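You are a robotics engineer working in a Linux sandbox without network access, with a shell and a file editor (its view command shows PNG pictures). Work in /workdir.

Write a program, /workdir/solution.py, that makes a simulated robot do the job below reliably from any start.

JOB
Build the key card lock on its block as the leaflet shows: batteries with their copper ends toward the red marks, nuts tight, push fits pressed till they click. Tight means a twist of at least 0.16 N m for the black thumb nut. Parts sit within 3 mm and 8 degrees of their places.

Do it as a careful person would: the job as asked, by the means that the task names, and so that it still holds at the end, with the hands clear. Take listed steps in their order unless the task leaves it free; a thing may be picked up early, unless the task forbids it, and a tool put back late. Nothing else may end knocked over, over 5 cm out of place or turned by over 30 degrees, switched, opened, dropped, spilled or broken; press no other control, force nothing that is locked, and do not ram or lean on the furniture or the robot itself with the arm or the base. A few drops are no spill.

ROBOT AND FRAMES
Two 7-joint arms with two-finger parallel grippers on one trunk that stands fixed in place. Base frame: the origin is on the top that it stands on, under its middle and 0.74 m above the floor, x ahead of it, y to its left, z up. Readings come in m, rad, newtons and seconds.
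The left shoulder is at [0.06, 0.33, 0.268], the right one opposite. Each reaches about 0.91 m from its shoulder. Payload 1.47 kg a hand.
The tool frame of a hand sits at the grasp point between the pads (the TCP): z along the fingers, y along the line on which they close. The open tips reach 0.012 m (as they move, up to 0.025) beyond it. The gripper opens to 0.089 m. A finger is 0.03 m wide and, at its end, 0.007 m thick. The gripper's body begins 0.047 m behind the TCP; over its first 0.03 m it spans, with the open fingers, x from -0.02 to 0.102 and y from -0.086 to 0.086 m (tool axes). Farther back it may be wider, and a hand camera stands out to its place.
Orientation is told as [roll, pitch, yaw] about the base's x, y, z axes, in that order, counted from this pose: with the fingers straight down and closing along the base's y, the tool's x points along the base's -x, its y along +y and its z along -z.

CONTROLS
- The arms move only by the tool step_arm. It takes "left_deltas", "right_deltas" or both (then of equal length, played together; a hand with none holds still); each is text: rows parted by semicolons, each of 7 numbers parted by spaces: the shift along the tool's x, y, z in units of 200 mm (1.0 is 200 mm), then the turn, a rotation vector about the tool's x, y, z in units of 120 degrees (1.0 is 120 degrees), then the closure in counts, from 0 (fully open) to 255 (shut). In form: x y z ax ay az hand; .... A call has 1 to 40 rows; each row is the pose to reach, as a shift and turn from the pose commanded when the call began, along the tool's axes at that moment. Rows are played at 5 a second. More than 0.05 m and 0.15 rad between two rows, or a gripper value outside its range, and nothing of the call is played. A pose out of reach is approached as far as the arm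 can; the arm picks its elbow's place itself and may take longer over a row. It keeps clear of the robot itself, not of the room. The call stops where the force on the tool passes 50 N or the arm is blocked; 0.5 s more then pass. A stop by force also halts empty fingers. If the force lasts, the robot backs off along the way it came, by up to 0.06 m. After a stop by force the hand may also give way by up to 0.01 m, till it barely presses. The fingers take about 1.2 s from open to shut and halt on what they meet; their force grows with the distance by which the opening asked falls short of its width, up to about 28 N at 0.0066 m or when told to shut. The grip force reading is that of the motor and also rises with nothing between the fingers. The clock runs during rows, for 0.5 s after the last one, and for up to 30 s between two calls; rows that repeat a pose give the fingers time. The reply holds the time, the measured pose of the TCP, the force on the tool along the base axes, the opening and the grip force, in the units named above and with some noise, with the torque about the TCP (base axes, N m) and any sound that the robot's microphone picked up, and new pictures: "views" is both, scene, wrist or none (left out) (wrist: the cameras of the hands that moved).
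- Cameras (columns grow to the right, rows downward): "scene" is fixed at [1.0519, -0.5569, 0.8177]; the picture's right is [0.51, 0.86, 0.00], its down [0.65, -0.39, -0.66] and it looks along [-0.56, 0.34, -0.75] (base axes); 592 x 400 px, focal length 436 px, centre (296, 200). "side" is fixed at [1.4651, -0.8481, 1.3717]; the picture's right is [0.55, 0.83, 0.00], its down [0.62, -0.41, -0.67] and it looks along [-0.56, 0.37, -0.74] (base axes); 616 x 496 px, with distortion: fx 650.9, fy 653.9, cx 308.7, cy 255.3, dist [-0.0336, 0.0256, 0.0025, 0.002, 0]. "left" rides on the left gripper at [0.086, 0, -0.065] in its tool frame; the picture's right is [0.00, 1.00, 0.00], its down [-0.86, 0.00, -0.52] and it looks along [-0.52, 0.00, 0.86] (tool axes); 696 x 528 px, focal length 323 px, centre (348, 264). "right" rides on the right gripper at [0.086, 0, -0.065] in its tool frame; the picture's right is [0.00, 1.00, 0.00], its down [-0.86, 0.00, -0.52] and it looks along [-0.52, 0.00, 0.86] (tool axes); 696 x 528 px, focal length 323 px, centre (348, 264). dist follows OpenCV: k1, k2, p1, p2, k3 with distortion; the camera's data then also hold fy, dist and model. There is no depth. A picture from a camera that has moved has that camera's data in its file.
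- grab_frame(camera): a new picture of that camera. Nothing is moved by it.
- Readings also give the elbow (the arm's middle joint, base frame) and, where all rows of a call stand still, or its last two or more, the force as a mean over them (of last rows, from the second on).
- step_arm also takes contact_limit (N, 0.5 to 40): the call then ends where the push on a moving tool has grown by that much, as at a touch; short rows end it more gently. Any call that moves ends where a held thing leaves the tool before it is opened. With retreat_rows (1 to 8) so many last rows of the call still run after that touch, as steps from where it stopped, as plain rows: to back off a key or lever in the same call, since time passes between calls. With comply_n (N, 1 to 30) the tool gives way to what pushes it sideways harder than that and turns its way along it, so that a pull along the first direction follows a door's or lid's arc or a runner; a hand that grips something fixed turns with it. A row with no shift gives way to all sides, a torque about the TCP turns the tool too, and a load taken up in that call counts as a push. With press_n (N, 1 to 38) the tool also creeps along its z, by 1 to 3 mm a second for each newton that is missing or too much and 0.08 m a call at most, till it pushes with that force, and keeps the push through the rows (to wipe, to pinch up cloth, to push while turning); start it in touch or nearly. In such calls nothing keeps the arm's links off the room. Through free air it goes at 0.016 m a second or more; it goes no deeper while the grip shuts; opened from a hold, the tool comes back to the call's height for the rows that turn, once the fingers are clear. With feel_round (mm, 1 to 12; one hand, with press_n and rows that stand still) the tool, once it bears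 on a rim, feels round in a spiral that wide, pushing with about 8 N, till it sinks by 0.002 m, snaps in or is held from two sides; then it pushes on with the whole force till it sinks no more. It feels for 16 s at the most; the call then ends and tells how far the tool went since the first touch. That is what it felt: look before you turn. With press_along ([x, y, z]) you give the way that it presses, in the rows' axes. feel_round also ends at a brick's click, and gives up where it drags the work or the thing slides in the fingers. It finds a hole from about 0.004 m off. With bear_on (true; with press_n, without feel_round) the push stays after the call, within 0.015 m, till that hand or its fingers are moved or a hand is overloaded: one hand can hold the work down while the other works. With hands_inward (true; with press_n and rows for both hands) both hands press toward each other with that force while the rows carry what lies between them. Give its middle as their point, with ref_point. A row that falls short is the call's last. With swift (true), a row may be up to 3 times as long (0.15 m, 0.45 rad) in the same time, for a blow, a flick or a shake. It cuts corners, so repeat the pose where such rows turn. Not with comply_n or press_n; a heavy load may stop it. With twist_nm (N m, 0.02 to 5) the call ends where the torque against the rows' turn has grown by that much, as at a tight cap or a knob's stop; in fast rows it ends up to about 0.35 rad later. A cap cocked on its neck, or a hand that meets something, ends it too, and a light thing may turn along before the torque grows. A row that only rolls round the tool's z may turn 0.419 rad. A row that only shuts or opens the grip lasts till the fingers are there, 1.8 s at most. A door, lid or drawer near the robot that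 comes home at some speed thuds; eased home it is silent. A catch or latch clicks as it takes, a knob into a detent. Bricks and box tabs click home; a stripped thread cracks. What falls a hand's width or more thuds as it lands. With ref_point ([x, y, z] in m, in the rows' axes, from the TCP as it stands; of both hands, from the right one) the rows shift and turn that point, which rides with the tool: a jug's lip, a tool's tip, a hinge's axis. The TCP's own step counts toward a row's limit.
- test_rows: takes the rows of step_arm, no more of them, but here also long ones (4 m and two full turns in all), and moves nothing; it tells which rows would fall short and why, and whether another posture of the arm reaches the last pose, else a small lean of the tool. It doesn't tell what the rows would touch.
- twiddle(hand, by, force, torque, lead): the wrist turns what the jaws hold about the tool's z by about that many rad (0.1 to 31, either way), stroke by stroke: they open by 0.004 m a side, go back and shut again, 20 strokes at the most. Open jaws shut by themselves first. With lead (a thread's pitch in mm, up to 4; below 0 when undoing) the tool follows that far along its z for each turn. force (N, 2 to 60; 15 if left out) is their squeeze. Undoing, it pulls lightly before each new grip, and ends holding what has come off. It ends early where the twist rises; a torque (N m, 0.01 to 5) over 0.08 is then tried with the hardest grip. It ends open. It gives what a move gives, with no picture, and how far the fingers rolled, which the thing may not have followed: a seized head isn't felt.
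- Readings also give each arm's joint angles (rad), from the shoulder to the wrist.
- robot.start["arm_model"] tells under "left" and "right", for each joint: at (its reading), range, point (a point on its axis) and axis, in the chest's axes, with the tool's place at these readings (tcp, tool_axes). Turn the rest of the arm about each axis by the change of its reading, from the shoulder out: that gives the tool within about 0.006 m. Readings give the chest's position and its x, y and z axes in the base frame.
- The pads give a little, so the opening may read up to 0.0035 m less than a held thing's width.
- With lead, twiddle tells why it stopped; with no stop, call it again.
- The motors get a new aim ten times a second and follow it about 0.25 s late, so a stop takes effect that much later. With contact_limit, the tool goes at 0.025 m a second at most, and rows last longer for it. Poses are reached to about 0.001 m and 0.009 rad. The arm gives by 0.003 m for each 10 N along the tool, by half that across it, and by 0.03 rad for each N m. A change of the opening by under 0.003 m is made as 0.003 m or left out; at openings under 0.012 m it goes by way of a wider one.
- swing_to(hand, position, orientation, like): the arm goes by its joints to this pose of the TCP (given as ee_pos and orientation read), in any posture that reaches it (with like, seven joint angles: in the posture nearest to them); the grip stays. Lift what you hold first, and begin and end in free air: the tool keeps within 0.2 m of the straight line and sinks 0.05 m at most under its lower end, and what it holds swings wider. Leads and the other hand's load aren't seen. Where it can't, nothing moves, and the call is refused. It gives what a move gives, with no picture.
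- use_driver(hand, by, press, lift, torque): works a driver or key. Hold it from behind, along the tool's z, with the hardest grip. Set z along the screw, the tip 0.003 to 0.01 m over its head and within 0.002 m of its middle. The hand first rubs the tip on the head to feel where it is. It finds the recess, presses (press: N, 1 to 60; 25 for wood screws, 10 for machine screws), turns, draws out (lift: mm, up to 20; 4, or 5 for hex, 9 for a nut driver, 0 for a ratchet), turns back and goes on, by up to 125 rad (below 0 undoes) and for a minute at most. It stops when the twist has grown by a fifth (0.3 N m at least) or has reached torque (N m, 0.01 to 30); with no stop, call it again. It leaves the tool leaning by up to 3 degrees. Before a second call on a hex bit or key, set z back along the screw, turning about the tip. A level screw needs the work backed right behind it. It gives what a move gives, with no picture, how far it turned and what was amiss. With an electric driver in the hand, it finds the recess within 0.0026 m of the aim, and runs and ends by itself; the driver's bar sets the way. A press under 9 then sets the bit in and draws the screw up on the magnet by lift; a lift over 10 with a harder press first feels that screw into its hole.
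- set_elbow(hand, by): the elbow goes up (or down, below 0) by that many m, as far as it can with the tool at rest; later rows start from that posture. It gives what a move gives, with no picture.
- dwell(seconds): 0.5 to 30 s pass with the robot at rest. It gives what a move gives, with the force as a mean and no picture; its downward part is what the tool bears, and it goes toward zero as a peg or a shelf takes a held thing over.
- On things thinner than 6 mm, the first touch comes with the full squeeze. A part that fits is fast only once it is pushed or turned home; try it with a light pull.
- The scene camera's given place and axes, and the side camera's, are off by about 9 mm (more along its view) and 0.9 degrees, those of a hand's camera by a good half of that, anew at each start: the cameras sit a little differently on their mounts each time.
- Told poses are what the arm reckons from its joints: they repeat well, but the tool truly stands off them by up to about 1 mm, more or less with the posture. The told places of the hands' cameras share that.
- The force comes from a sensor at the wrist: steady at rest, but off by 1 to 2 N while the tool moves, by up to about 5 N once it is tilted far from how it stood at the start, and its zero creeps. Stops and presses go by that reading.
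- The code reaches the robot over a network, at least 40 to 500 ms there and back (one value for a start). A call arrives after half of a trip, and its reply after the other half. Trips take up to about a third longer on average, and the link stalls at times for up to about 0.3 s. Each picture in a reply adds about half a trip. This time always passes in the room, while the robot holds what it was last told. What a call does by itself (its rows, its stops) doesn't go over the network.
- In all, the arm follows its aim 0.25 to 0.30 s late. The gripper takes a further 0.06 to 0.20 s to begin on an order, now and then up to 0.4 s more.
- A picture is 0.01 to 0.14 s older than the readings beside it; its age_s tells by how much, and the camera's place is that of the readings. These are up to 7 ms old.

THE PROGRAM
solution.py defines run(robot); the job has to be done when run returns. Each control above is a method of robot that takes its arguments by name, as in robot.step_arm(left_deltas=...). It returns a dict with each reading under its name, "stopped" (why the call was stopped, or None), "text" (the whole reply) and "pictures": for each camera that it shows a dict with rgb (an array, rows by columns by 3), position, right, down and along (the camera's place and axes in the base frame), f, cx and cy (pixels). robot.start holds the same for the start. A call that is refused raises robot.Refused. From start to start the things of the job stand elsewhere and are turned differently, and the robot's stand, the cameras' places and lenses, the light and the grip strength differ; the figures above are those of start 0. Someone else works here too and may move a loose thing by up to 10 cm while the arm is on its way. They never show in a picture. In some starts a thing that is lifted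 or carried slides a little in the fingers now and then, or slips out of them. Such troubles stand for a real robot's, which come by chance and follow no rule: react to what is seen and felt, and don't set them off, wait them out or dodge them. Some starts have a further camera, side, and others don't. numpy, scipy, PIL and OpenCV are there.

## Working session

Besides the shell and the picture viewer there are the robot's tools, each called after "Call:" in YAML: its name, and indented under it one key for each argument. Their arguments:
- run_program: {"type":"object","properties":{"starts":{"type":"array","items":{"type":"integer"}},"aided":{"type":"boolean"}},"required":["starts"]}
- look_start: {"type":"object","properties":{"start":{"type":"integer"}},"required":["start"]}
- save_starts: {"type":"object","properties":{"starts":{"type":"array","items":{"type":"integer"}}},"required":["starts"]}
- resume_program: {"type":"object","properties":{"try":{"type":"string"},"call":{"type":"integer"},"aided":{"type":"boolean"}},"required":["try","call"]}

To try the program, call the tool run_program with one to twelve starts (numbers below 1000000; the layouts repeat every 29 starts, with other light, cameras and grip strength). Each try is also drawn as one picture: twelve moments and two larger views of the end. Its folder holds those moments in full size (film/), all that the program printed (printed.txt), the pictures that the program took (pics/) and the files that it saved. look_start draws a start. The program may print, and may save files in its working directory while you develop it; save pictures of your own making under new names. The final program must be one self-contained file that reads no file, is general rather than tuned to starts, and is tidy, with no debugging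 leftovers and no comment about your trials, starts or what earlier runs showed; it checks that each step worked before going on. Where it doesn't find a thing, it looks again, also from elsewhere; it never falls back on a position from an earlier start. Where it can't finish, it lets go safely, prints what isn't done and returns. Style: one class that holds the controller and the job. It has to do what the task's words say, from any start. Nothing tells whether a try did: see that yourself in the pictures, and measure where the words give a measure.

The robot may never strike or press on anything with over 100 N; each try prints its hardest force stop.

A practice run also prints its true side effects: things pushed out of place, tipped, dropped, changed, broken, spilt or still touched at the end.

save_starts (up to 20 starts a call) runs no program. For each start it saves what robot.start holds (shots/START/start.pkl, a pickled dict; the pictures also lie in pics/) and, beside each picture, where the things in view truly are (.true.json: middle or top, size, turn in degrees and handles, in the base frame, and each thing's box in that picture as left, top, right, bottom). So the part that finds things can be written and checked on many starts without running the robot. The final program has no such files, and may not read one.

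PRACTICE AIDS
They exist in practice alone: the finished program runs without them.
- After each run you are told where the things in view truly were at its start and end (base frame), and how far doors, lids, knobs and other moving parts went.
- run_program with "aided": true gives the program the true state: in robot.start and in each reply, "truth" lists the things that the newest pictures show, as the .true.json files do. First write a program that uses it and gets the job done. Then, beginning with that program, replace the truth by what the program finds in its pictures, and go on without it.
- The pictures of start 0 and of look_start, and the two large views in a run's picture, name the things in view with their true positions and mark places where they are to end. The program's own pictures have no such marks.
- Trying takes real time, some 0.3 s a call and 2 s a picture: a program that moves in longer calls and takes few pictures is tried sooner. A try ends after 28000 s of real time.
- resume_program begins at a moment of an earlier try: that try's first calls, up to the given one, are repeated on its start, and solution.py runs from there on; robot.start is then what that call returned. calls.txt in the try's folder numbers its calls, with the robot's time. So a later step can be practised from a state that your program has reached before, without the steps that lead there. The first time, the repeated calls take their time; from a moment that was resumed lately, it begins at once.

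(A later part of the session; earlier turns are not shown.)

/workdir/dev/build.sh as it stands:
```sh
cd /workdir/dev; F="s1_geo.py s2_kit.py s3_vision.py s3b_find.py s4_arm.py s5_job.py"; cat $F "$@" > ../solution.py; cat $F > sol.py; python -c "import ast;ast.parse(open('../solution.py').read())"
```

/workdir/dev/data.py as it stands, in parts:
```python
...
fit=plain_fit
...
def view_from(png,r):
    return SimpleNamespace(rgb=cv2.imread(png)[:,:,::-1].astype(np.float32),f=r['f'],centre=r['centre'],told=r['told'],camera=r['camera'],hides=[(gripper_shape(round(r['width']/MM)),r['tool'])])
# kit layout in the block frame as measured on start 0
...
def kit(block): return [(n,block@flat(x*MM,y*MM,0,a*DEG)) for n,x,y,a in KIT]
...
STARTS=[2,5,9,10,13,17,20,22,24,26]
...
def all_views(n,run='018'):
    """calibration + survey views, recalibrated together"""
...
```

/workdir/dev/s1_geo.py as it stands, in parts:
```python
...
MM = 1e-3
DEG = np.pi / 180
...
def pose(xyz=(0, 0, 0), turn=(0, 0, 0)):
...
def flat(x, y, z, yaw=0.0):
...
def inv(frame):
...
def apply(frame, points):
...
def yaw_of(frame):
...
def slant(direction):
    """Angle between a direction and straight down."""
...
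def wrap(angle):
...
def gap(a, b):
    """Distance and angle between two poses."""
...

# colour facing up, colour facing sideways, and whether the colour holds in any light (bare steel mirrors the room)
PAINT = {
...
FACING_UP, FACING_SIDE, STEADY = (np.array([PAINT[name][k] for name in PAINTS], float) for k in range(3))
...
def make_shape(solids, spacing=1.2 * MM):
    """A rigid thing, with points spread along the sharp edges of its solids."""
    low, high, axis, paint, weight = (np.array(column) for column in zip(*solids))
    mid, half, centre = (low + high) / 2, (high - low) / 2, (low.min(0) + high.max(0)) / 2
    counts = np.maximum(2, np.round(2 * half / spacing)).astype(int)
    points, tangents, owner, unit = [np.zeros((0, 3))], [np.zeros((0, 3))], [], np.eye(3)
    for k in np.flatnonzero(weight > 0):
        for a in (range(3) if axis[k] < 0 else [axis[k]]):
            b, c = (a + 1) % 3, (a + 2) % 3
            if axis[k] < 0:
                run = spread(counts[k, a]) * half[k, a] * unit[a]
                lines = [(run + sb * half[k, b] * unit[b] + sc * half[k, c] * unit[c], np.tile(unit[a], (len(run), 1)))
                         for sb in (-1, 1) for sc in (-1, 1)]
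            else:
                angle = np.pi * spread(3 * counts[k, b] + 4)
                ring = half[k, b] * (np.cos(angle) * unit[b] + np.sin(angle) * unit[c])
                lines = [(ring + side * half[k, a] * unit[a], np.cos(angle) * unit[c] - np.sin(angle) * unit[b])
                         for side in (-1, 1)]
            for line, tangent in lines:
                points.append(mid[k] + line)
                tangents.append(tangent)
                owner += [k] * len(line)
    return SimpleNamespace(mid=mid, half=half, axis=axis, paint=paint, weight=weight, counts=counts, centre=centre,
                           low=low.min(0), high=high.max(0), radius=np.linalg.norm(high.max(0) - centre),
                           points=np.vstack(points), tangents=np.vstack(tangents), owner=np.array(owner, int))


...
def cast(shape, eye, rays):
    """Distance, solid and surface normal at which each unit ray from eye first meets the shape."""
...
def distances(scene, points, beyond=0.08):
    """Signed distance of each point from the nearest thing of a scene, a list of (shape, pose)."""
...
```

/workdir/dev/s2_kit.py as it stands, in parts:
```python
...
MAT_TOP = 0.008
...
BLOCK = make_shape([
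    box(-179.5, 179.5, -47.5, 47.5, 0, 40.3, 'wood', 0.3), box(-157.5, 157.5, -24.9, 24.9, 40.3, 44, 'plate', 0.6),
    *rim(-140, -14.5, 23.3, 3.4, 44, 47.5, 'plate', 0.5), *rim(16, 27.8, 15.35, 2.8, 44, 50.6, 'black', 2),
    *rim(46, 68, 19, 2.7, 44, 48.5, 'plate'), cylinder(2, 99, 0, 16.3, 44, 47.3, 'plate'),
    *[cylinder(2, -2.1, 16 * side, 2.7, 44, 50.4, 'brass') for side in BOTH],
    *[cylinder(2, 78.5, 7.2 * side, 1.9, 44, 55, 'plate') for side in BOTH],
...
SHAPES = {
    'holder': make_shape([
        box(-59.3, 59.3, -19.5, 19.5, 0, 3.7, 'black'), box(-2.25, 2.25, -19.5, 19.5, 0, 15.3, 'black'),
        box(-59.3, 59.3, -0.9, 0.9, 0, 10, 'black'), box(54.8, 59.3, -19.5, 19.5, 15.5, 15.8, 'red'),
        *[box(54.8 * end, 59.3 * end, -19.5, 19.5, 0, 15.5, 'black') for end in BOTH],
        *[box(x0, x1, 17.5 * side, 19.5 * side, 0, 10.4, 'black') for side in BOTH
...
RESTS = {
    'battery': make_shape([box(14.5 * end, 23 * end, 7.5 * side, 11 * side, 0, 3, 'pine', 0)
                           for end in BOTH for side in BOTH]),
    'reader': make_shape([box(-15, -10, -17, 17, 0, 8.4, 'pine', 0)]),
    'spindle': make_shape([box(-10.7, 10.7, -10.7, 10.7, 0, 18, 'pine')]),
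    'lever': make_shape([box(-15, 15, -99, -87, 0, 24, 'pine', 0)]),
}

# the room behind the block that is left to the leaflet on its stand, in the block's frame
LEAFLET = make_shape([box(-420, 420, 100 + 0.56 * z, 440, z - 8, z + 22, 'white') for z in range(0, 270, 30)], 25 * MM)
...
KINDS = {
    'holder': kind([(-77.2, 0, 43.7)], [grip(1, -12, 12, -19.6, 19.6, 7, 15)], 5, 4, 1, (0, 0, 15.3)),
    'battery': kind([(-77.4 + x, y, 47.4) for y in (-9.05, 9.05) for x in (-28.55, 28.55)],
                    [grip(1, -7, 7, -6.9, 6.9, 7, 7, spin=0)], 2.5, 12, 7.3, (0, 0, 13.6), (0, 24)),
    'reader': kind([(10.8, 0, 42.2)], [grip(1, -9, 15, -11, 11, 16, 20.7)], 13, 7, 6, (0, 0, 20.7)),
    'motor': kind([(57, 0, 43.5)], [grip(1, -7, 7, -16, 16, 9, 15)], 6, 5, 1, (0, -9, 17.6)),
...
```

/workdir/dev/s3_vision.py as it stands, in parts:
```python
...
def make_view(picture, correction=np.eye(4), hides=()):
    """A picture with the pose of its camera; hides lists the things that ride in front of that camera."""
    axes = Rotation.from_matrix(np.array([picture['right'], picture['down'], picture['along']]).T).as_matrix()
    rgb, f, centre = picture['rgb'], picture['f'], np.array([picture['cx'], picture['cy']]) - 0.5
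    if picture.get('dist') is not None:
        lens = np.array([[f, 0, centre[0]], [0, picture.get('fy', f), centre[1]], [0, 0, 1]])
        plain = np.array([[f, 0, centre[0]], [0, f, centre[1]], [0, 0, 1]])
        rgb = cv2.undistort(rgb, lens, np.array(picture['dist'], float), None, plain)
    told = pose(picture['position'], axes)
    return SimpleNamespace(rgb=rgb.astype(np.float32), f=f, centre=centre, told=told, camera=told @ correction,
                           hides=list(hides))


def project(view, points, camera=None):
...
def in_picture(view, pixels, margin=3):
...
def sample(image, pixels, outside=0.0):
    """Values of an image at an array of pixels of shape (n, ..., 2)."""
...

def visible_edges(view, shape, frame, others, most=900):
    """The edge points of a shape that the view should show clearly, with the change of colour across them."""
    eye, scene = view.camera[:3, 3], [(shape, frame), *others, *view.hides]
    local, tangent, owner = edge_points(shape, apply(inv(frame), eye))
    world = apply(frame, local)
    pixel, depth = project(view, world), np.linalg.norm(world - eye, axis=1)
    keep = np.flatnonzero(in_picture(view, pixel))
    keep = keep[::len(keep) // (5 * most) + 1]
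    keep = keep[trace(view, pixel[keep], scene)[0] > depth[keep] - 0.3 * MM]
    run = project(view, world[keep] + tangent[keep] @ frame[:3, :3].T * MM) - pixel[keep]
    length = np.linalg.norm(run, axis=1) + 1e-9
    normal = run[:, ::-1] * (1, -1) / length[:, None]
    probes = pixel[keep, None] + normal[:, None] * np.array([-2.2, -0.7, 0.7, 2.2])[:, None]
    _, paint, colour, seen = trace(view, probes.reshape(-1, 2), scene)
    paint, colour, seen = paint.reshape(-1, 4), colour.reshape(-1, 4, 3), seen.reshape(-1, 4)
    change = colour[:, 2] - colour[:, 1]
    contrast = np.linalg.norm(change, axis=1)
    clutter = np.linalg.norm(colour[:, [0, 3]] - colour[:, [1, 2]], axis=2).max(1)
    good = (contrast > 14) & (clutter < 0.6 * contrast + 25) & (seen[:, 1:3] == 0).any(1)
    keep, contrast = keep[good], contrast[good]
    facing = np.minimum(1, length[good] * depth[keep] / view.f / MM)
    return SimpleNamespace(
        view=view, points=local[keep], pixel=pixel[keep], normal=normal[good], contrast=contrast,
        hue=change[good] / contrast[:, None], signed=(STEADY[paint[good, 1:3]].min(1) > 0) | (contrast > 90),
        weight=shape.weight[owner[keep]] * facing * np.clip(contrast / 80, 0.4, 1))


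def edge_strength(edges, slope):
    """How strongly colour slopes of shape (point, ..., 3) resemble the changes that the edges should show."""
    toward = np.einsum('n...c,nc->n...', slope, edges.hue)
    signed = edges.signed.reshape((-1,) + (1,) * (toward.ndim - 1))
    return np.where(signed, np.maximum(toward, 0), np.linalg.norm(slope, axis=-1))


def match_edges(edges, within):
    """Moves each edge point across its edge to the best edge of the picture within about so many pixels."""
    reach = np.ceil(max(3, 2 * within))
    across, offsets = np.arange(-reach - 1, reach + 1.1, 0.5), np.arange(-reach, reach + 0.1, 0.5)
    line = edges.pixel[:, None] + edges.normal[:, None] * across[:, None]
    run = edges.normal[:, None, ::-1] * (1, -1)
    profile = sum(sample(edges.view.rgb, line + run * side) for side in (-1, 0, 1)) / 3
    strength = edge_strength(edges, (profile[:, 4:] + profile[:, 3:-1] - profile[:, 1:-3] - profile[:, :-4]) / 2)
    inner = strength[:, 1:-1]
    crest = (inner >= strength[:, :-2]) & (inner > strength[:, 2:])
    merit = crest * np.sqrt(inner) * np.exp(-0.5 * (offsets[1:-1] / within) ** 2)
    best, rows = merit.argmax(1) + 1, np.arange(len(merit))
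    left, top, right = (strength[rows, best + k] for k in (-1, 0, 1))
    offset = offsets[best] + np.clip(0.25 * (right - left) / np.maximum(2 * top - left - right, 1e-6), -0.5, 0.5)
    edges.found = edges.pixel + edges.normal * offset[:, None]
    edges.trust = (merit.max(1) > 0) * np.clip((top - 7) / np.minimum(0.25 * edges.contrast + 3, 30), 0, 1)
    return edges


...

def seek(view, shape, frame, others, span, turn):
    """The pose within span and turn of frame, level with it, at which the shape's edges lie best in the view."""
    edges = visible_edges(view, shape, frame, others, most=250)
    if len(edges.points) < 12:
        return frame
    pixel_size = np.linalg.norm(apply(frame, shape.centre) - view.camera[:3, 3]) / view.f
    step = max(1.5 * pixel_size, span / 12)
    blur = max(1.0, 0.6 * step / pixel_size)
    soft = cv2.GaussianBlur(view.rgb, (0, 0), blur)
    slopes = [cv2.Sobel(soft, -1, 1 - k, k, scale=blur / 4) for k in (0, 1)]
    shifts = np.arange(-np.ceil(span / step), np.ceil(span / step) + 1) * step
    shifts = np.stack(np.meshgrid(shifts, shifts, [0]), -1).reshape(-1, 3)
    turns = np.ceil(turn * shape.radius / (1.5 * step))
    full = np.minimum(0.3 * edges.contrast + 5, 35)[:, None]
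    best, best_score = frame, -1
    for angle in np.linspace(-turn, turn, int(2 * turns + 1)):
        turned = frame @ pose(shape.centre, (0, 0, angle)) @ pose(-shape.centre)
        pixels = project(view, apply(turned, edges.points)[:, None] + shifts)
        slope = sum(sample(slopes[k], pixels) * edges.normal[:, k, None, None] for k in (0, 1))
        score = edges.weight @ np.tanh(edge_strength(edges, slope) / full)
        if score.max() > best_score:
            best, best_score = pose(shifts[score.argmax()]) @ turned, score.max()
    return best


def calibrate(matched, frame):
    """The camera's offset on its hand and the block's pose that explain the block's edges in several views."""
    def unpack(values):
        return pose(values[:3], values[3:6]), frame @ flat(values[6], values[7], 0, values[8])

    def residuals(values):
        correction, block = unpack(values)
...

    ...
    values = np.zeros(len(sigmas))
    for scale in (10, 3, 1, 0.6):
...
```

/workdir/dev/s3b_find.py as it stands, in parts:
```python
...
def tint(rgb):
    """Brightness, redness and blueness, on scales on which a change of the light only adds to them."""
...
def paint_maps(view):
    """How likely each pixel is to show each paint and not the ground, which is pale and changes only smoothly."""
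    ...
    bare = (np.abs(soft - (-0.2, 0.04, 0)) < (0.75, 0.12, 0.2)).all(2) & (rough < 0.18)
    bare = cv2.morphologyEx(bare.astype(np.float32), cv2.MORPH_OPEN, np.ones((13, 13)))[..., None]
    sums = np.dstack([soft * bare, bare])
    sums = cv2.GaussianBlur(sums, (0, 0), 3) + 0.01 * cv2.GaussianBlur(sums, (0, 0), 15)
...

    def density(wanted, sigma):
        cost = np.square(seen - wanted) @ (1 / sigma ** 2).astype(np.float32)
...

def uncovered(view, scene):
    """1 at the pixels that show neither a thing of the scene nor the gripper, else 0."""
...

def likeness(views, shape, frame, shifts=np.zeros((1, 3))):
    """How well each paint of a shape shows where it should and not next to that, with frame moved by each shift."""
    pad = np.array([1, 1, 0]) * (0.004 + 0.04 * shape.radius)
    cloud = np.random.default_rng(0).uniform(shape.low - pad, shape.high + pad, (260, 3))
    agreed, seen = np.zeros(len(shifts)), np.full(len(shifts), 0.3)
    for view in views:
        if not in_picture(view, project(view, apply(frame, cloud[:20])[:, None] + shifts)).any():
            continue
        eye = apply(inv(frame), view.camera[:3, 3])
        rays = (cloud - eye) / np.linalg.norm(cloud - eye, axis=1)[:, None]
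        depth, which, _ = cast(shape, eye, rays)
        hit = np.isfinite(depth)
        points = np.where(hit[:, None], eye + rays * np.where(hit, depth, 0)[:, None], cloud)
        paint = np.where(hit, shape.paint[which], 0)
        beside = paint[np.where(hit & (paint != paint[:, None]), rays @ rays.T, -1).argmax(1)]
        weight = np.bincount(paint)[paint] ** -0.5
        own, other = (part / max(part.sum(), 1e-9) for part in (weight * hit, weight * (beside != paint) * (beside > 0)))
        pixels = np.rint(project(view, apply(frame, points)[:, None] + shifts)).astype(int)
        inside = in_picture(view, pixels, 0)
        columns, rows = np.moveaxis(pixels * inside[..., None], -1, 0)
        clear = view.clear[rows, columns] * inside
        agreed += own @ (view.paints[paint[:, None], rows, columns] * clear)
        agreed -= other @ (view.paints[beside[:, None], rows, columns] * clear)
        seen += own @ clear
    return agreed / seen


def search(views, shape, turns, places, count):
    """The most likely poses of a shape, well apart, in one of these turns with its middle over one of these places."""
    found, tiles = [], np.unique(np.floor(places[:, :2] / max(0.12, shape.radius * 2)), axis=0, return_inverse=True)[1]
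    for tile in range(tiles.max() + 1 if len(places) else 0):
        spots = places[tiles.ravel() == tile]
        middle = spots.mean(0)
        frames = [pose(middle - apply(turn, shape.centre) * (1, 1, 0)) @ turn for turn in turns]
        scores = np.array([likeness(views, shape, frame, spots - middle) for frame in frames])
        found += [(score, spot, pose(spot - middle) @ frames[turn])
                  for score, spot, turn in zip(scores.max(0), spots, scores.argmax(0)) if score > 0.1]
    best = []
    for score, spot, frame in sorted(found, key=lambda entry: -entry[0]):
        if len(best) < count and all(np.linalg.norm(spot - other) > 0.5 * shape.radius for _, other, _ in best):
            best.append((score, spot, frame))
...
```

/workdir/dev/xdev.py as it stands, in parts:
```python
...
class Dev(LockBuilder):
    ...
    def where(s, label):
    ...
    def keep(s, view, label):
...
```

View /tmp/m.png

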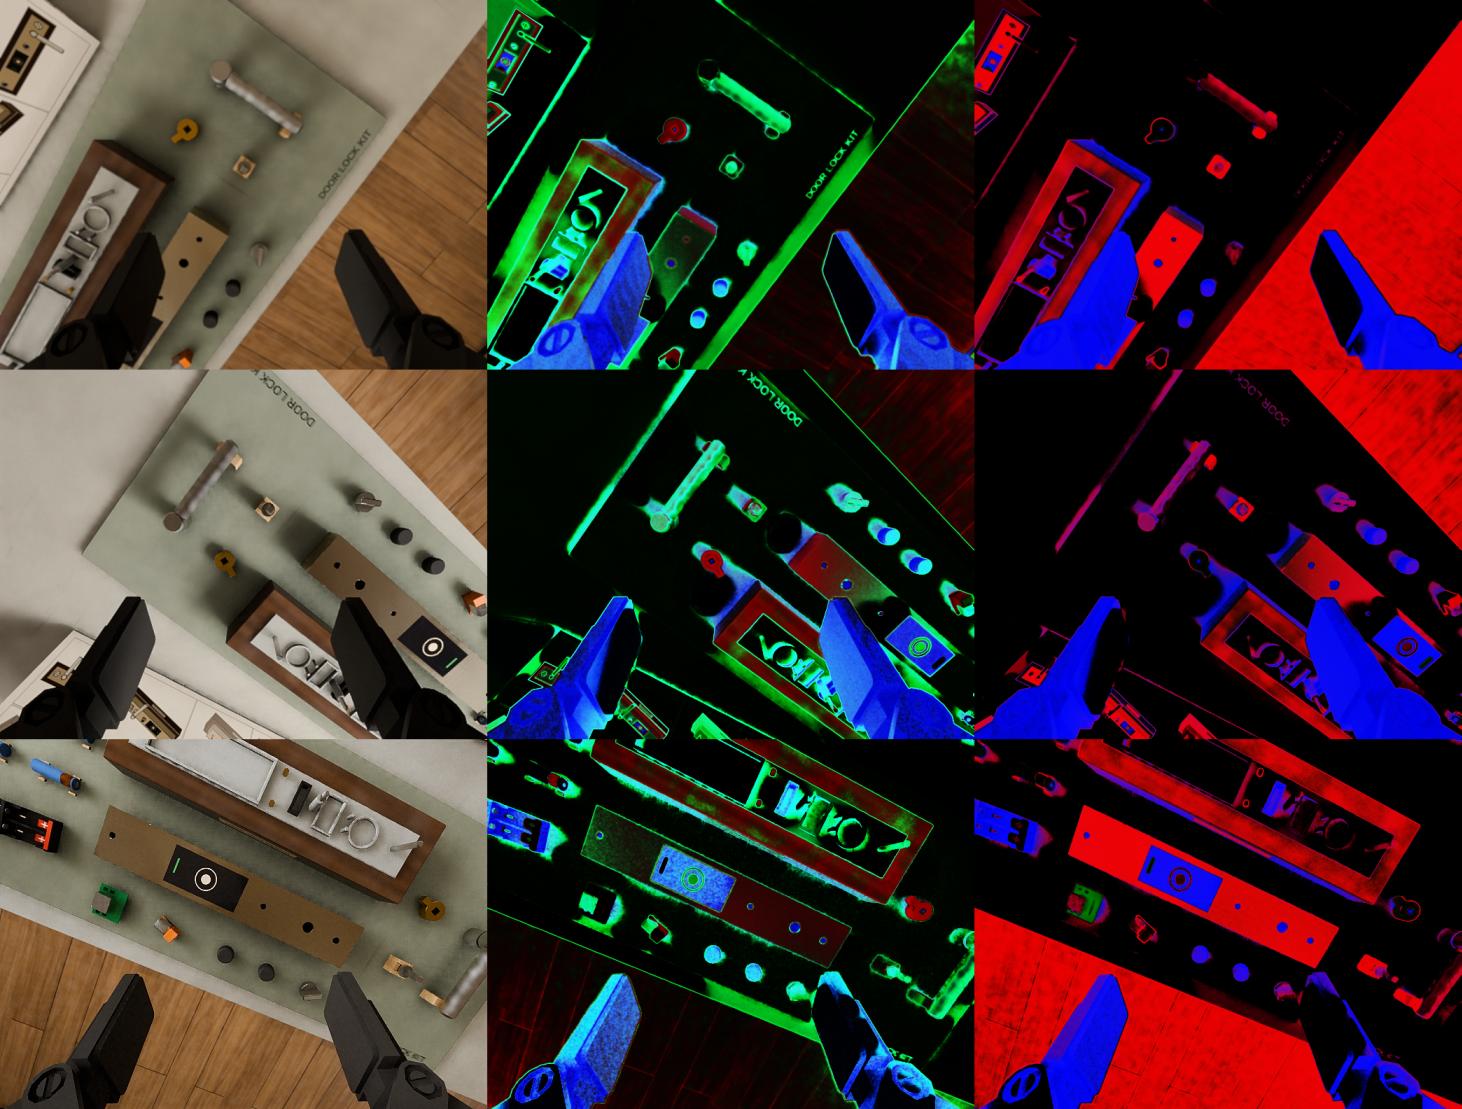

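```bash
cd /workdir/dev && python - <<'E'
s=open('s1_geo.py').read()
s=s.replace("""    return SimpleNamespace(mid=mid, half=half, axis=axis, paint=paint, weight=weight, counts=counts, centre=centre,
                           low=low.min(0), high=high.max(0), radius=np.linalg.norm(high.max(0) - centre),
                           points=np.vstack(points), tangents=np.vstack(tangents), owner=np.array(owner, int))""",
"""    return SimpleNamespace(solids=solids, mid=mid, half=half, axis=axis, paint=paint, weight=weight, counts=counts,
                           low=low.min(0), high=high.max(0), centre=centre, radius=np.linalg.norm(high.max(0) - centre),
                           points=np.vstack(points), tangents=np.vstack(tangents), owner=np.array(owner, int))""")
open('s1_geo.py','w').write(s)

s=open('s2_kit.py').read()
s=s.replace("""24, 'pine', 0)]),
}
""","""24, 'pine', 0)]),
}
ON_RESTS = {name: make_shape(SHAPES[name].solids + rest.solids) for name, rest in RESTS.items()}
""")
open('s2_kit.py','w').write(s)

s=open('s3_vision.py').read()
a=s.index('def seek'); b=s.index('def calibrate')
s=s[:a]+'''def edge_scores(edges, frame, shifts, blur):
    """How much edge weight lies on edges of the blurred picture with frame moved by each shift, and how much is seen."""
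    view, blur = edges.view, max(1.0, round(2 * blur) / 2)
    if blur not in view.slopes:
        soft = cv2.GaussianBlur(view.rgb, (0, 0), blur)
        view.slopes[blur] = [cv2.Sobel(soft, -1, 1 - k, k, scale=blur / 4) for k in (0, 1)]
    pixels = project(view, apply(frame, edges.points)[:, None] + shifts)
    slope = sum(sample(view.slopes[blur][k], pixels) * edges.normal[:, k, None, None] for k in (0, 1))
    full = np.minimum(0.3 * edges.contrast + 5, 35)[:, None]
    return edges.weight @ np.tanh(edge_strength(edges, slope) / full), edges.weight @ in_picture(view, pixels)


def pixel_size(view, point):
    return np.linalg.norm(point - view.camera[:3, 3]) / view.f


def grid(x, y, step):
    """Level shifts that cover these two ranges."""
    return np.stack(np.meshgrid(*(np.arange(low, high + step / 2, step) for low, high in (x, y)), [0]), -1).reshape(-1, 3)


def seek(view, shape, frame, others, span, turn):
    """The pose within span and turn of frame, level with it, at which the shape's edges lie best in the view."""
    edges, centre = visible_edges(view, shape, frame, others, most=250), apply(frame, shape.centre)
    if len(edges.points) < 12:
        return frame
    step = max(1.5 * pixel_size(view, centre), span / 12)
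    shifts, best, best_score = grid((-span, span), (-span, span), step), frame, -1
    for angle in np.linspace(-turn, turn, 2 * int(np.ceil(turn * shape.radius / (1.5 * step))) + 1):
        turned = pose(centre, (0, 0, angle)) @ pose(-centre) @ frame
        score = edge_scores(edges, turned, shifts, 0.6 * step / pixel_size(view, centre))[0]
        if score.max() > best_score:
            best, best_score = pose(shifts[score.argmax()]) @ turned, score.max()
    return best


'''+s[b:]
s=s.replace("hides=list(hides))","hides=list(hides), slopes={})")
open('s3_vision.py','w').write(s)

s=open('s3b_find.py').read()
a=s.index('    def density'); b=s.index('def uncovered')
s=s[:a]+'''    def nearness(wanted, sigma):
        return 1 / (1 + np.square(np.square(seen - np.float32(wanted)) @ np.float32(1 / sigma ** 2) / 5))

    def painted(colour):
        wanted = tint(colour) - tint(FACING_UP[0])
        hue = np.abs(wanted) * (0, 0.2, 0.3) + 0.12 * np.abs(wanted[1:]).sum() * np.array([0, 1, 1])
        return nearness(wanted, (0.3, 0.02, 0.03) + hue)

    raised_off = 1 - nearness(ground, np.array([0.08, 0.03, 0.04]))
    return np.array([np.maximum(painted(up), painted(side)) for up, side in zip(FACING_UP, FACING_SIDE)]) * raised_off


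'''+s[b:]
a=s.index('def likeness')
s=s[:a]+'''def likeness(views, shape, frame, shifts=np.zeros((1, 3))):
    """How well each paint of a shape shows where it should and not next to that, with frame moved by each shift."""
    pad = np.array([1, 1, 0]) * (0.004 + 0.04 * shape.radius)
    cloud = np.random.default_rng(0).uniform(shape.low - pad, shape.high + pad, (220, 3))
    agreed, seen = np.zeros(len(shifts)), np.full(len(shifts), 0.1)
    for view in views:
        eye = apply(inv(frame), view.camera[:3, 3])
        rays = (cloud - eye) / np.linalg.norm(cloud - eye, axis=1)[:, None]
        depth, which, _ = cast(shape, eye, rays)
        hit = np.isfinite(depth)
        points = np.where(hit[:, None], eye + rays * np.where(hit, depth, 0)[:, None], cloud)
        paint = np.where(hit, shape.paint[which], 0)
        beside = paint[np.where(hit & (paint != paint[:, None]), rays @ rays.T, -1).argmax(1)]
        weight = np.bincount(paint)[paint] ** -0.5
        own, other = (part / max(part.sum(), 1e-9) for part in (weight * hit, weight * (beside != paint) * (beside > 0)))
        pixels = np.rint(project(view, apply(frame, points)[:, None] + shifts)).astype(int)
        inside = in_picture(view, pixels, 0)
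        columns, rows = np.moveaxis(pixels * inside[..., None], -1, 0)
        clear = view.clear[rows, columns] * inside
        agreed += own @ (view.paints[paint[:, None], rows, columns] * clear)
        agreed -= other @ (view.paints[beside[:, None], rows, columns] * clear)
        seen += own @ clear
    return agreed / seen


def best_views(views, points, count=3):
    """The views that show these points most clearly and steeply."""
    middle = points.mean(0)
    merits = [sample(view.clear, project(view, points)).mean() * np.cos(slant(middle - view.camera[:3, 3]))
              / np.sqrt(pixel_size(view, middle)) for view in views]
    return [views[k] for k in np.argsort(merits)[::-1][:count] if merits[k] > 0.5 * max(merits)]


def likely_spots(views, shape, spots):
    """Those of the spots for a shape's middle round which the views show its paints."""
    paints, shown, seen = list(set(shape.paint)), 0, 0.2
    for view in views:
        pixels = project(view, spots)
        clear, size = sample(view.clear, pixels), int(0.008 / pixel_size(view, spots.mean(0))) + 1
        shown = shown + clear * sample(cv2.blur(view.paints[paints].max(0), (size, size)), pixels)
        seen = seen + clear
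    return spots[shown > 0.4 * seen]


def search(views, shape, lie, area, others, count, alike=1):
    """The best matches of a shape that lies so within an area, the best first; alike counts its equal turns."""
    step = max(0.0025, 0.06 * shape.radius)
    lie = pose(-apply(lie, shape.centre) * (1, 1, 0)) @ lie
    turns = np.linspace(0, 2 * np.pi / alike, int(np.pi / alike * shape.radius / step) + 1, endpoint=False)
    level = apply(lie, shape.centre)
    spots = likely_spots(views, shape, apply(area.frame, grid(area.x, area.y, step)) * (1, 1, 0) + level)
    spots = spots[distances(others, spots) > 0.002]
    tiles, found = np.unique(np.floor(spots / max(0.1, shape.radius * 2)), axis=0, return_inverse=True)[1].ravel(), []
    for tile in np.unique(tiles):
        middle, near = spots[tiles == tile].mean(0), best_views(views, spots[tiles == tile])
        shifts = spots[tiles == tile] - middle
        for turn in turns:
            frame = flat(*middle[:2], 0, turn) @ lie
            colour = likeness(near, shape, frame, shifts)
            good = np.flatnonzero(colour > max(0.15, 0.6 * colour.max()))
            matched = [visible_edges(view, shape, frame, [], most=80, hidden=False) for view in near if len(good)]
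            scores = [edge_scores(edges, frame, shifts[good], 0.6 * step / pixel_size(edges.view, middle))
                      for edges in matched if len(edges.points) > 12]
            if scores:
                on, seen = np.sum(scores, axis=0)
                score = colour[good] + on / (seen + 3)
                found += [(score[k], pose(shifts[good[k]]) @ frame, near) for k in np.argsort(-score)[:12]]
    rough = []
    for _, frame, near in sorted(found, key=lambda entry: -entry[0]):
        middle = apply(frame, shape.centre)
        if len(rough) < count and all(np.linalg.norm(middle - apply(other, shape.centre)) > 0.4 * shape.radius
                                      or gap(frame, other)[1] > 1.6 for other, _ in rough):
            rough.append((frame, near))
    matches = []
    for frame, near in rough:
        match = fit(near, shape, frame, others, about=pose(apply(frame, shape.centre)), windows=(5, 3, 2, 1.2))
        match.like = likeness(near, shape, match.frame)[0]
        match.score = match.share + match.like
        matches.append(match)
    return sorted(matches, key=lambda match: -match.score)


'''
open('s3b_find.py','w').write(s)
s=open('s3_vision.py').read()
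s=s.replace("def visible_edges(view, shape, frame, others, most=900):","def visible_edges(view, shape, frame, others, most=900, hidden=True):")
s=s.replace("*others, *view.hides]\n    local","*others, *view.hides * hidden]\n    local")
open('s3_vision.py','w').write(s)
s=open('data.py').read()
s=s.replace("hides=[(gripper","slopes={},hides=[(gripper")
open('data.py','w').write(s)
E
sh build.sh
cat > /tmp/t5.py <<'E'
exec(open('/workdir/dev/data.py').read())
res=[]
ORDER=['cover','holder','lever','battery','reader','motor','follower','spindle','nut','turn']
for n in STARTS[int(sys.argv[1])::2][:int(sys.argv[2])]:
    views,B=all_views(n); K=kit(B)
    t=time.time()
    for v in views: v.slopes={}; v.paints=paint_maps(v); v.clear=uncovered(v,[(BLOCK,B)])
    tm={'maps':round(time.time()-t,1)}
    others=[(BLOCK,B)]; area=SimpleNamespace(frame=B,x=(-.43,.43),y=(-.26,.12))
    for name in ORDER:
        shape=ON_RESTS.get(name,SHAPES[name]); t=time.time()
        sym=len(KINDS[name].alike) if name!='battery' else 1
        for x in search(views,shape,pose((0,0,MAT_TOP)),area,others,2+3*len(KINDS[name].seats),sym):
            c=apply(x.frame,SHAPES[name].centre); a,tf=min(K,key=lambda k:np.linalg.norm((apply(k[1],SHAPES[k[0]].centre)-c)[:2]))
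            d=np.linalg.norm((apply(tf,SHAPES[a].centre)-c)[:2]); ang=abs(wrap((yaw_of(tf)-yaw_of(x.frame))*sym)/sym)
            res.append((n,len(x.matched),name,a if d<.02 else '-',d/MM,ang/DEG,0,x.like,x.share,0,*(apply(inv(B),c)[:2]/MM)))
        tm[name]=round(time.time()-t,1)
        if name in ('cover','holder','lever'):
            others=others+[(shape,f) for a,f in K if a==name]
            for v in views: v.clear=uncovered(v,others)
    if n<6: print(tm,flush=True)
pickle.dump(res,open(f'/tmp/res{sys.argv[1]}.pkl','wb'))
E
cd /tmp; export OMP_NUM_THREADS=1; (timeout 550 python t5.py 0 2 & timeout 550 python t5.py 1 2; wait); python t6.py
```

```text
{'maps': 1.4, 'cover': 3.0, 'holder': 6.4, 'lever': 2.8, 'battery': 5.1, 'reader': 5.3, 'motor': 3.6, 'follower': 0.9, 'spindle': 1.2, 'nut': 0.3, 'turn': 1.1}
{'maps': 1.4, 'cover': 2.4, 'holder': 4.7, 'lever': 4.8, 'battery': 6.7, 'reader': 7.1, 'motor': 4.8, 'follower': 1.5, 'spindle': 1.8, 'nut': 0.5, 'turn': 2.9}
cover true 4 lk [0.51 0.58 0.65 0.74] share [0.4  0.56 0.73 0.79] sum [0.91 1.15 1.38 1.53]
     false 10 1 - d 70 a 180 sc 0.00 lk 0.49 sh 0.52 slant 0 at -70 -117
     false 9 3 - d 70 a 180 sc 0.00 lk 0.50 sh 0.50 slant 0 at -71 -117
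     false 5 1 - d 70 a 180 sc 0.00 lk 0.43 sh 0.48 slant 0 at -70 -117
     false 2 3 - d 70 a 180 sc 0.00 lk 0.45 sh 0.37 slant 0 at -70 -118
     false 9 3 - d 68 a 180 sc 0.00 lk 0.36 sh 0.31 slant 0 at 177 -117
holder true 4 lk [0.34 0.46 0.55 0.65] share [0.74 0.82 0.88 0.89] sum [1.24 1.27 1.36 1.53]
     false 10 2 - d 25 a 180 sc 0.00 lk 0.32 sh 0.53 slant 0 at -260 -154
     false 5 2 - d 24 a 180 sc 0.00 lk 0.28 sh 0.54 slant 0 at -261 -154
     false 10 1 holder d 4 a 180 sc 0.00 lk 0.36 sh 0.44 slant 0 at -289 -156
     false 2 2 - d 25 a 180 sc 0.00 lk 0.27 sh 0.52 slant 0 at -261 -154
     false 10 1 - d 32 a 180 sc 0.00 lk 0.35 sh 0.41 slant 0 at -317 -158
lever true 3 lk [0.28 0.29 0.31 0.32] share [0.71 0.72 0.73 0.83] sum [1.01 1.03 1.05 1.1 ]
     false 10 1 - d 150 a 110 sc 0.00 lk 0.35 sh 0.56 slant 0 at 117 58
     false 9 1 lever d 3 a 179 sc 0.00 lk 0.25 sh 0.59 slant 0 at 320 -86
     false 10 2 - d 66 a 119 sc 0.00 lk 0.17 sh 0.60 slant 0 at 211 -233
     false 10 1 - d 120 a 89 sc 0.00 lk 0.17 sh 0.58 slant 0 at 273 -233
     false 10 1 - d 130 a 89 sc 0.00 lk 0.17 sh 0.56 slant 0 at 301 -232
battery true 17 lk [0.46 0.49 0.55 0.65] share [0.63 0.7  0.85 0.91] sum [1.19 1.32 1.37 1.54]
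     false 9 1 battery d 15 a 180 sc 0.00 lk 0.38 sh 0.77 slant 0 at -230 -28
     false 9 1 battery d 15 a 180 sc 0.00 lk 0.33 sh 0.77 slant 0 at -316 -83
     false 5 1 battery d 15 a 178 sc 0.00 lk 0.38 sh 0.62 slant 0 at -231 -28
     false 10 1 battery d 15 a 179 sc 0.00 lk 0.38 sh 0.60 slant 0 at -315 -83
     false 5 1 battery d 15 a 177 sc 0.00 lk 0.36 sh 0.59 slant 0 at -316 -84
reader true 4 lk [0.37 0.41 0.44 0.46] share [0.53 0.6  0.66 0.7 ] sum [0.96 1.01 1.07 1.15]
     false 9 2 reader d 7 a 96 sc 0.00 lk 0.29 sh 0.34 slant 0 at -135 -195
     false 5 2 reader d 3 a 90 sc 0.00 lk 0.32 sh 0.30 slant 0 at -141 -197
     false 10 2 reader d 5 a 90 sc 0.00 lk 0.32 sh 0.29 slant 0 at -136 -197
     false 2 2 reader d 3 a 90 sc 0.00 lk 0.35 sh 0.23 slant 0 at -139 -197
     false 9 2 reader d 13 a 92 sc 0.00 lk 0.26 sh 0.26 slant 0 at -152 -197
motor true 4 lk [0.22 0.31 0.38 0.41] share [0.59 0.62 0.66 0.83] sum [0.98 1.02 1.05 1.06]
     false 5 3 motor d 20 a 178 sc 0.00 lk 0.38 sh 0.54 slant 0 at -42 -208
     false 9 1 motor d 19 a 178 sc 0.00 lk 0.21 sh 0.65 slant 0 at -42 -208
     false 10 2 - d 20 a 178 sc 0.00 lk 0.30 sh 0.53 slant 0 at -42 -208
     false 10 2 - d 20 a 177 sc 0.00 lk 0.30 sh 0.51 slant 0 at -42 -208
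     false 9 1 motor d 12 a 90 sc 0.00 lk 0.22 sh 0.55 slant 0 at -56 -211
follower true 4 lk [0.45 0.45 0.46 0.54] share [0.35 0.43 0.49 0.58] sum [0.82 0.89 0.94 1.12]
     false 10 2 follower d 8 a 89 sc 0.00 lk 0.49 sh 0.41 slant 0 at 243 -35
     false 10 2 follower d 12 a 175 sc 0.00 lk 0.45 sh 0.42 slant 0 at 251 -31
     false 10 2 follower d 9 a 92 sc 0.00 lk 0.47 sh 0.40 slant 0 at 248 -25
     false 5 1 follower d 8 a 92 sc 0.00 lk 0.43 sh 0.42 slant 0 at 243 -35
     false 9 1 follower d 8 a 96 sc 0.00 lk 0.44 sh 0.35 slant 0 at 244 -35
spindle true 4 lk [0.27 0.31 0.37 0.42] share [0.68 0.69 0.73 0.9 ] sum [1.1  1.1  1.1  1.17]
     false 9 1 - d 109 a 2 sc 0.00 lk 0.32 sh 0.23 slant 0 at -225 -268
     false 5 1 - d 34 a 27 sc 0.00 lk 0.20 sh 0.33 slant 0 at -297 -90
     false 5 2 motor d 5 a 2 sc 0.00 lk 0.18 sh 0.33 slant 0 at -64 -197
     false 9 1 turn d 5 a 32 sc 0.00 lk 0.17 sh 0.34 slant 0 at 159 -199
     false 9 1 motor d 7 a 6 sc 0.00 lk 0.07 sh 0.40 slant 0 at -66 -196
nut true 8 lk [0.61 0.65 0.68 0.75] share [0.75 0.79 0.87 0.92] sum [1.47 1.49 1.52 1.58]
     false 10 1 - d 70 a 13 sc 0.00 lk 0.44 sh 0.19 slant 0 at -216 -148
     false 5 2 - d 68 a 14 sc 0.00 lk 0.37 sh 0.26 slant 0 at -218 -148
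     false 9 2 - d 65 a 6 sc 0.00 lk 0.16 sh 0.40 slant 0 at -220 -143
     false 9 1 - d 54 a 6 sc 0.00 lk 0.30 sh 0.24 slant 0 at 343 -34
     false 10 1 - d 70 a 2 sc 0.00 lk 0.37 sh 0.18 slant 0 at -215 -156
turn true 6 lk [0.42 0.51 0.54 0.61] share [0.52 0.54 0.76 0.85] sum [1.11 1.15 1.25 1.38]
     false 9 1 reader d 9 a 82 sc 0.00 lk 0.47 sh 0.48 slant 0 at -149 -201
     false 9 1 turn d 0 a 56 sc 0.00 lk 0.36 sh 0.58 slant 0 at 155 -200
     false 9 1 reader d 9 a 82 sc 0.00 lk 0.38 sh 0.47 slant 0 at -148 -203
     false 5 1 - d 119 a 6 sc 0.00 lk 0.48 sh 0.38 slant 0 at -401 -180
     false 2 2 reader d 5 a 38 sc 0.00 lk 0.42 sh 0.36 slant 0 at -143 -204
```

```bash
cat > /tmp/t7.py <<'E'
exec(open('/workdir/dev/data.py').read())
def crop(v,shape,f,others,size=.035,z=200,over=True):
    c=apply(f,shape.centre); p=project(v,c[None])[0]; r=size/pixel_size(v,c); k=z/(2*r)
    M=np.array([[k,0,z/2-k*p[0]],[0,k,z/2-k*p[1]]]); im=cv2.warpAffine(np.clip(v.rgb*1.2,0,255).astype(np.uint8),M,(z,z),flags=cv2.INTER_CUBIC)
    if over:
        e=visible_edges(v,shape,f,others)
        for q in e.pixel:
            x,y=np.round(M@np.r_[q,1]).astype(int)
            if 0<=x<z and 0<=y<z: im[y,x]=(0,255,255)
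    return im
if __name__=='__main__':
  rows=[]
  for name,size in (('follower',.032),('motor',.032),('lever',.085)):
    for over in (0,1):
        row=[]
        for n in (2,5,9,10,17,22):
            views,B=all_views(n); f=dict(kit(B))[name]; others=[(BLOCK,B)]
            for v in views: v.slopes={}; v.clear=uncovered(v,others)
            v=best_views(views,apply(f,SHAPES[name].centre)[None])[0]
            row.append(crop(v,SHAPES[name],f,others,size,220,over))
        rows.append(np.hstack(row))
  cv2.imwrite('/tmp/m.png',np.vstack(rows)[:,:,::-1])
E
cd /tmp; python t7.py
```

```text
(no output)
```

View /tmp/m.png

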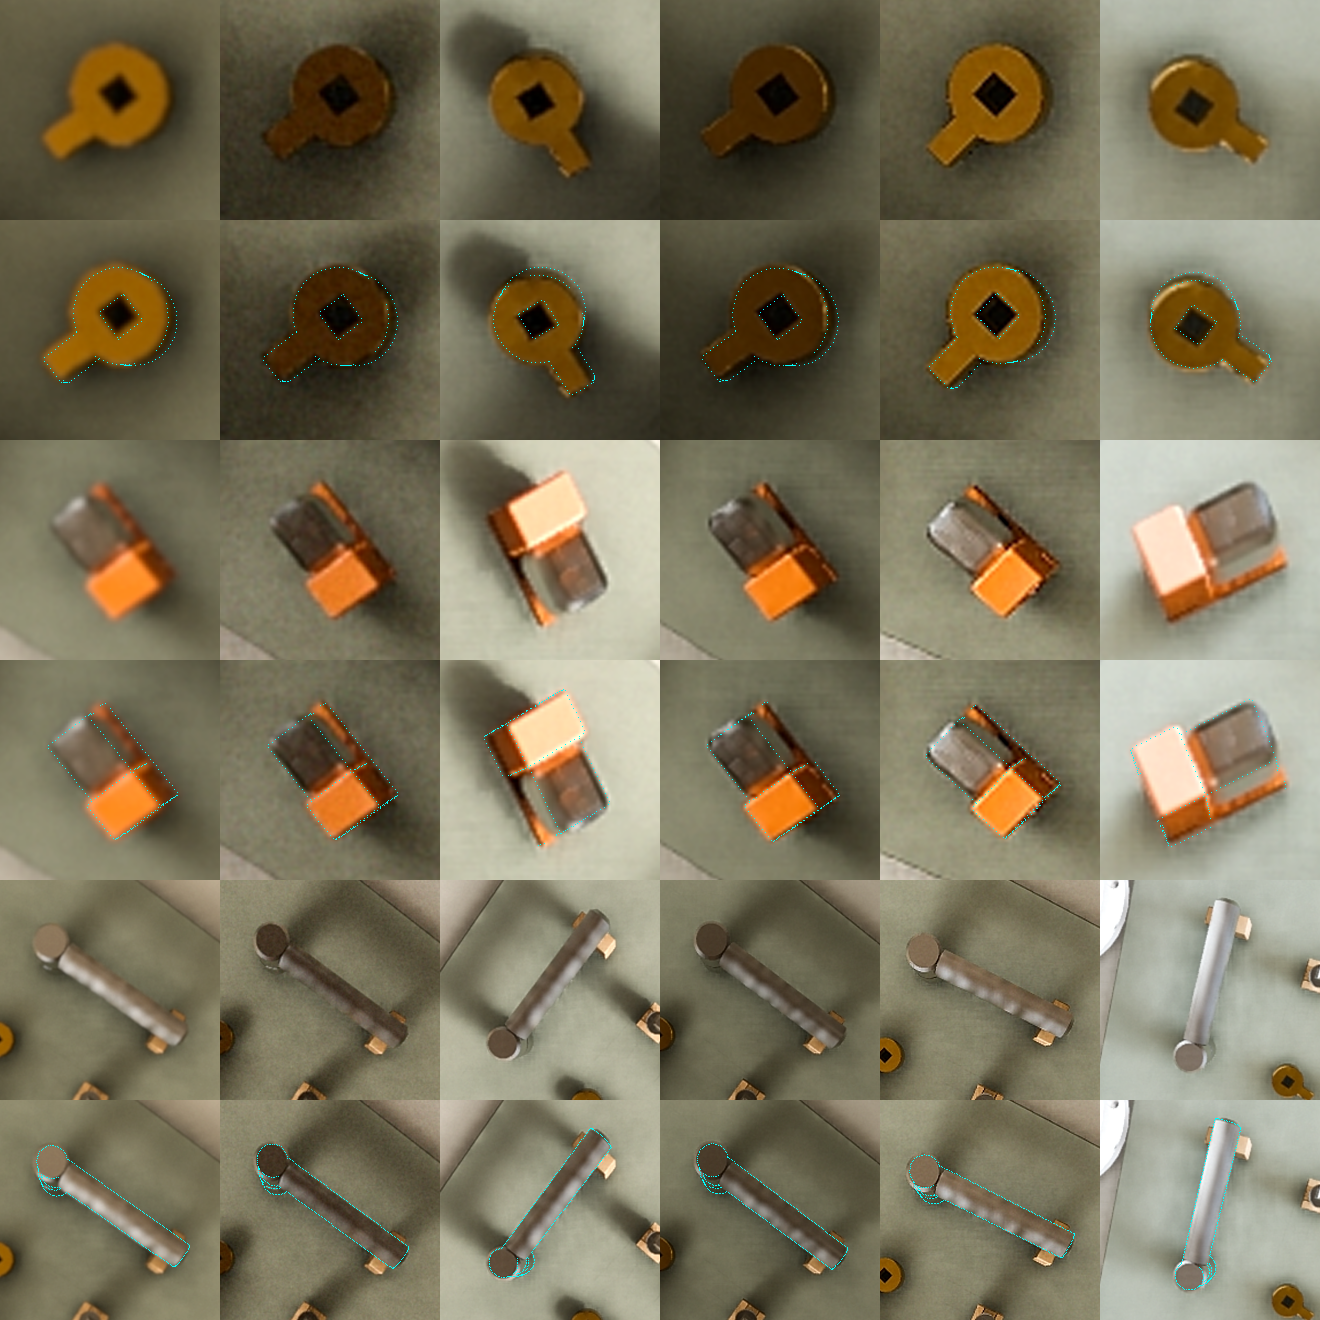

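```bash
cd /workdir/dev && python - <<'E'
s=open('s1_geo.py').read()
a=s.index('# colour facing up'); b=s.index('def box')
s=s[:a]+'''# colour facing up, colour facing sideways, and by what factor it may be lighter or darker (metals mirror the room)
PAINT = {
    'mat': ((132, 140, 122), (90, 96, 83), 1.2), 'wood': ((95, 65, 42), (45, 36, 25), 1),
    'plate': ((180, 185, 180), (110, 113, 106), 1), 'black': ((28, 27, 26), (11, 11, 11), 1),
    'red': ((235, 80, 45), (120, 35, 15), 1), 'white': ((226, 225, 212), (200, 198, 188), 1),
    'blue': ((75, 138, 202), (30, 70, 115), 1), 'copper': ((100, 48, 10), (70, 38, 12), 1.5),
    'green': ((14, 110, 50), (5, 60, 25), 1), 'orange': ((240, 150, 70), (110, 52, 11), 1),
    'steel': ((105, 95, 84), (110, 112, 100), 1.8), 'brass': ((115, 75, 8), (62, 48, 11), 1.5),
    'bronze': ((92, 72, 43), (69, 63, 37), 1.3), 'grey': ((56, 55, 53), (18, 19, 17), 1),
    'pine': ((180, 152, 110), (140, 115, 78), 1), 'hole': ((32, 28, 22), (32, 28, 22), 1),
}
PAINTS = list(PAINT)
FACING_UP, FACING_SIDE, SHINE = (np.array([PAINT[name][k] for name in PAINTS], float) for k in range(3))


'''+s[b:]
open('s1_geo.py','w').write(s)
s=open('s3_vision.py').read()
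s=s.replace('''    change = colour[:, 2] - colour[:, 1]
    contrast = np.linalg.norm(change, axis=1)
''','''    contrast = np.linalg.norm(colour[:, 2] - colour[:, 1], axis=1)
''')
s=s.replace('''    keep, contrast = keep[good], contrast[good]
''','''    keep, contrast, colour, shine = keep[good], contrast[good], colour[good], SHINE[paint[good], None]
    hues = np.array([colour[:, 2] * shine[:, 2] ** k - colour[:, 1] / shine[:, 1] ** k for k in (-1, 0, 1)])
''')
s=s.replace('''        hue=change[good] / contrast[:, None], signed=(STEADY[paint[good, 1:3]].min(1) > 0) | (contrast > 90),
''','''        hues=(hues / np.linalg.norm(hues, axis=2, keepdims=True)).astype(np.float32),
''')
a=s.index("    toward = np.einsum"); b=s.index('def match_edges')
s=s[:a]+'''    return np.maximum(slope @ edges.hues.transpose(1, 2, 0), 0).max(-1)


'''+s[b:]
s=s.replace("slopes of shape (point, ..., 3)","slopes of shape (point, place, 3)")
open('s3_vision.py','w').write(s)
s=open('s3b_find.py').read()
s=s.replace('''    bare = cv2.morphologyEx(bare.astype(np.float32), cv2.MORPH_OPEN, np.ones((13, 13)))[..., None]
''','''    _, labels, stats, _ = cv2.connectedComponentsWithStats(cv2.morphologyEx(np.uint8(bare), cv2.MORPH_OPEN, np.ones((9, 9))))
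    bare = np.float32((labels > 0) & (stats[labels, cv2.CC_STAT_AREA] > 2500))[..., None]
''')
s=s.replace('''    def painted(colour):''','''    def painted(colour, shine):''').replace("(0.3, 0.02, 0.03) + hue)","(0.25 * shine ** 0.5, 0.02, 0.03) + hue)")
s=s.replace('''    return np.array([np.maximum(painted(up), painted(side)) for up, side in zip(FACING_UP, FACING_SIDE)]) * raised_off''',
'''    return np.array([np.maximum(painted(up, shine), painted(side, shine)) * raised_off
                     for up, side, shine in zip(FACING_UP, FACING_SIDE, SHINE)])''')
open('s3b_find.py','w').write(s)
E
sh build.sh
cat > /tmp/t8.py <<'E'
exec(open('/workdir/dev/data.py').read())
rows=[]
for n,k in ((10,6),(10,5),(22,6)):
    views,B=all_views(n); v=views[k]; t=time.time(); P=paint_maps(v); print(time.time()-t)
    g=lambda *names: np.dstack([P[PAINTS.index(a)] for a in names])*255
    rows.append(np.hstack([v.rgb,g('brass','steel','grey'),g('orange','bronze','pine')]))
im=np.vstack(rows); cv2.imwrite('/tmp/m.png',cv2.resize(np.uint8(im[:,:,::-1]),None,fx=.7,fy=.7,interpolation=cv2.INTER_AREA))
E
python /tmp/t8.py
```

```text
0.19602322578430176
0.19460296630859375
0.158674955368042
```

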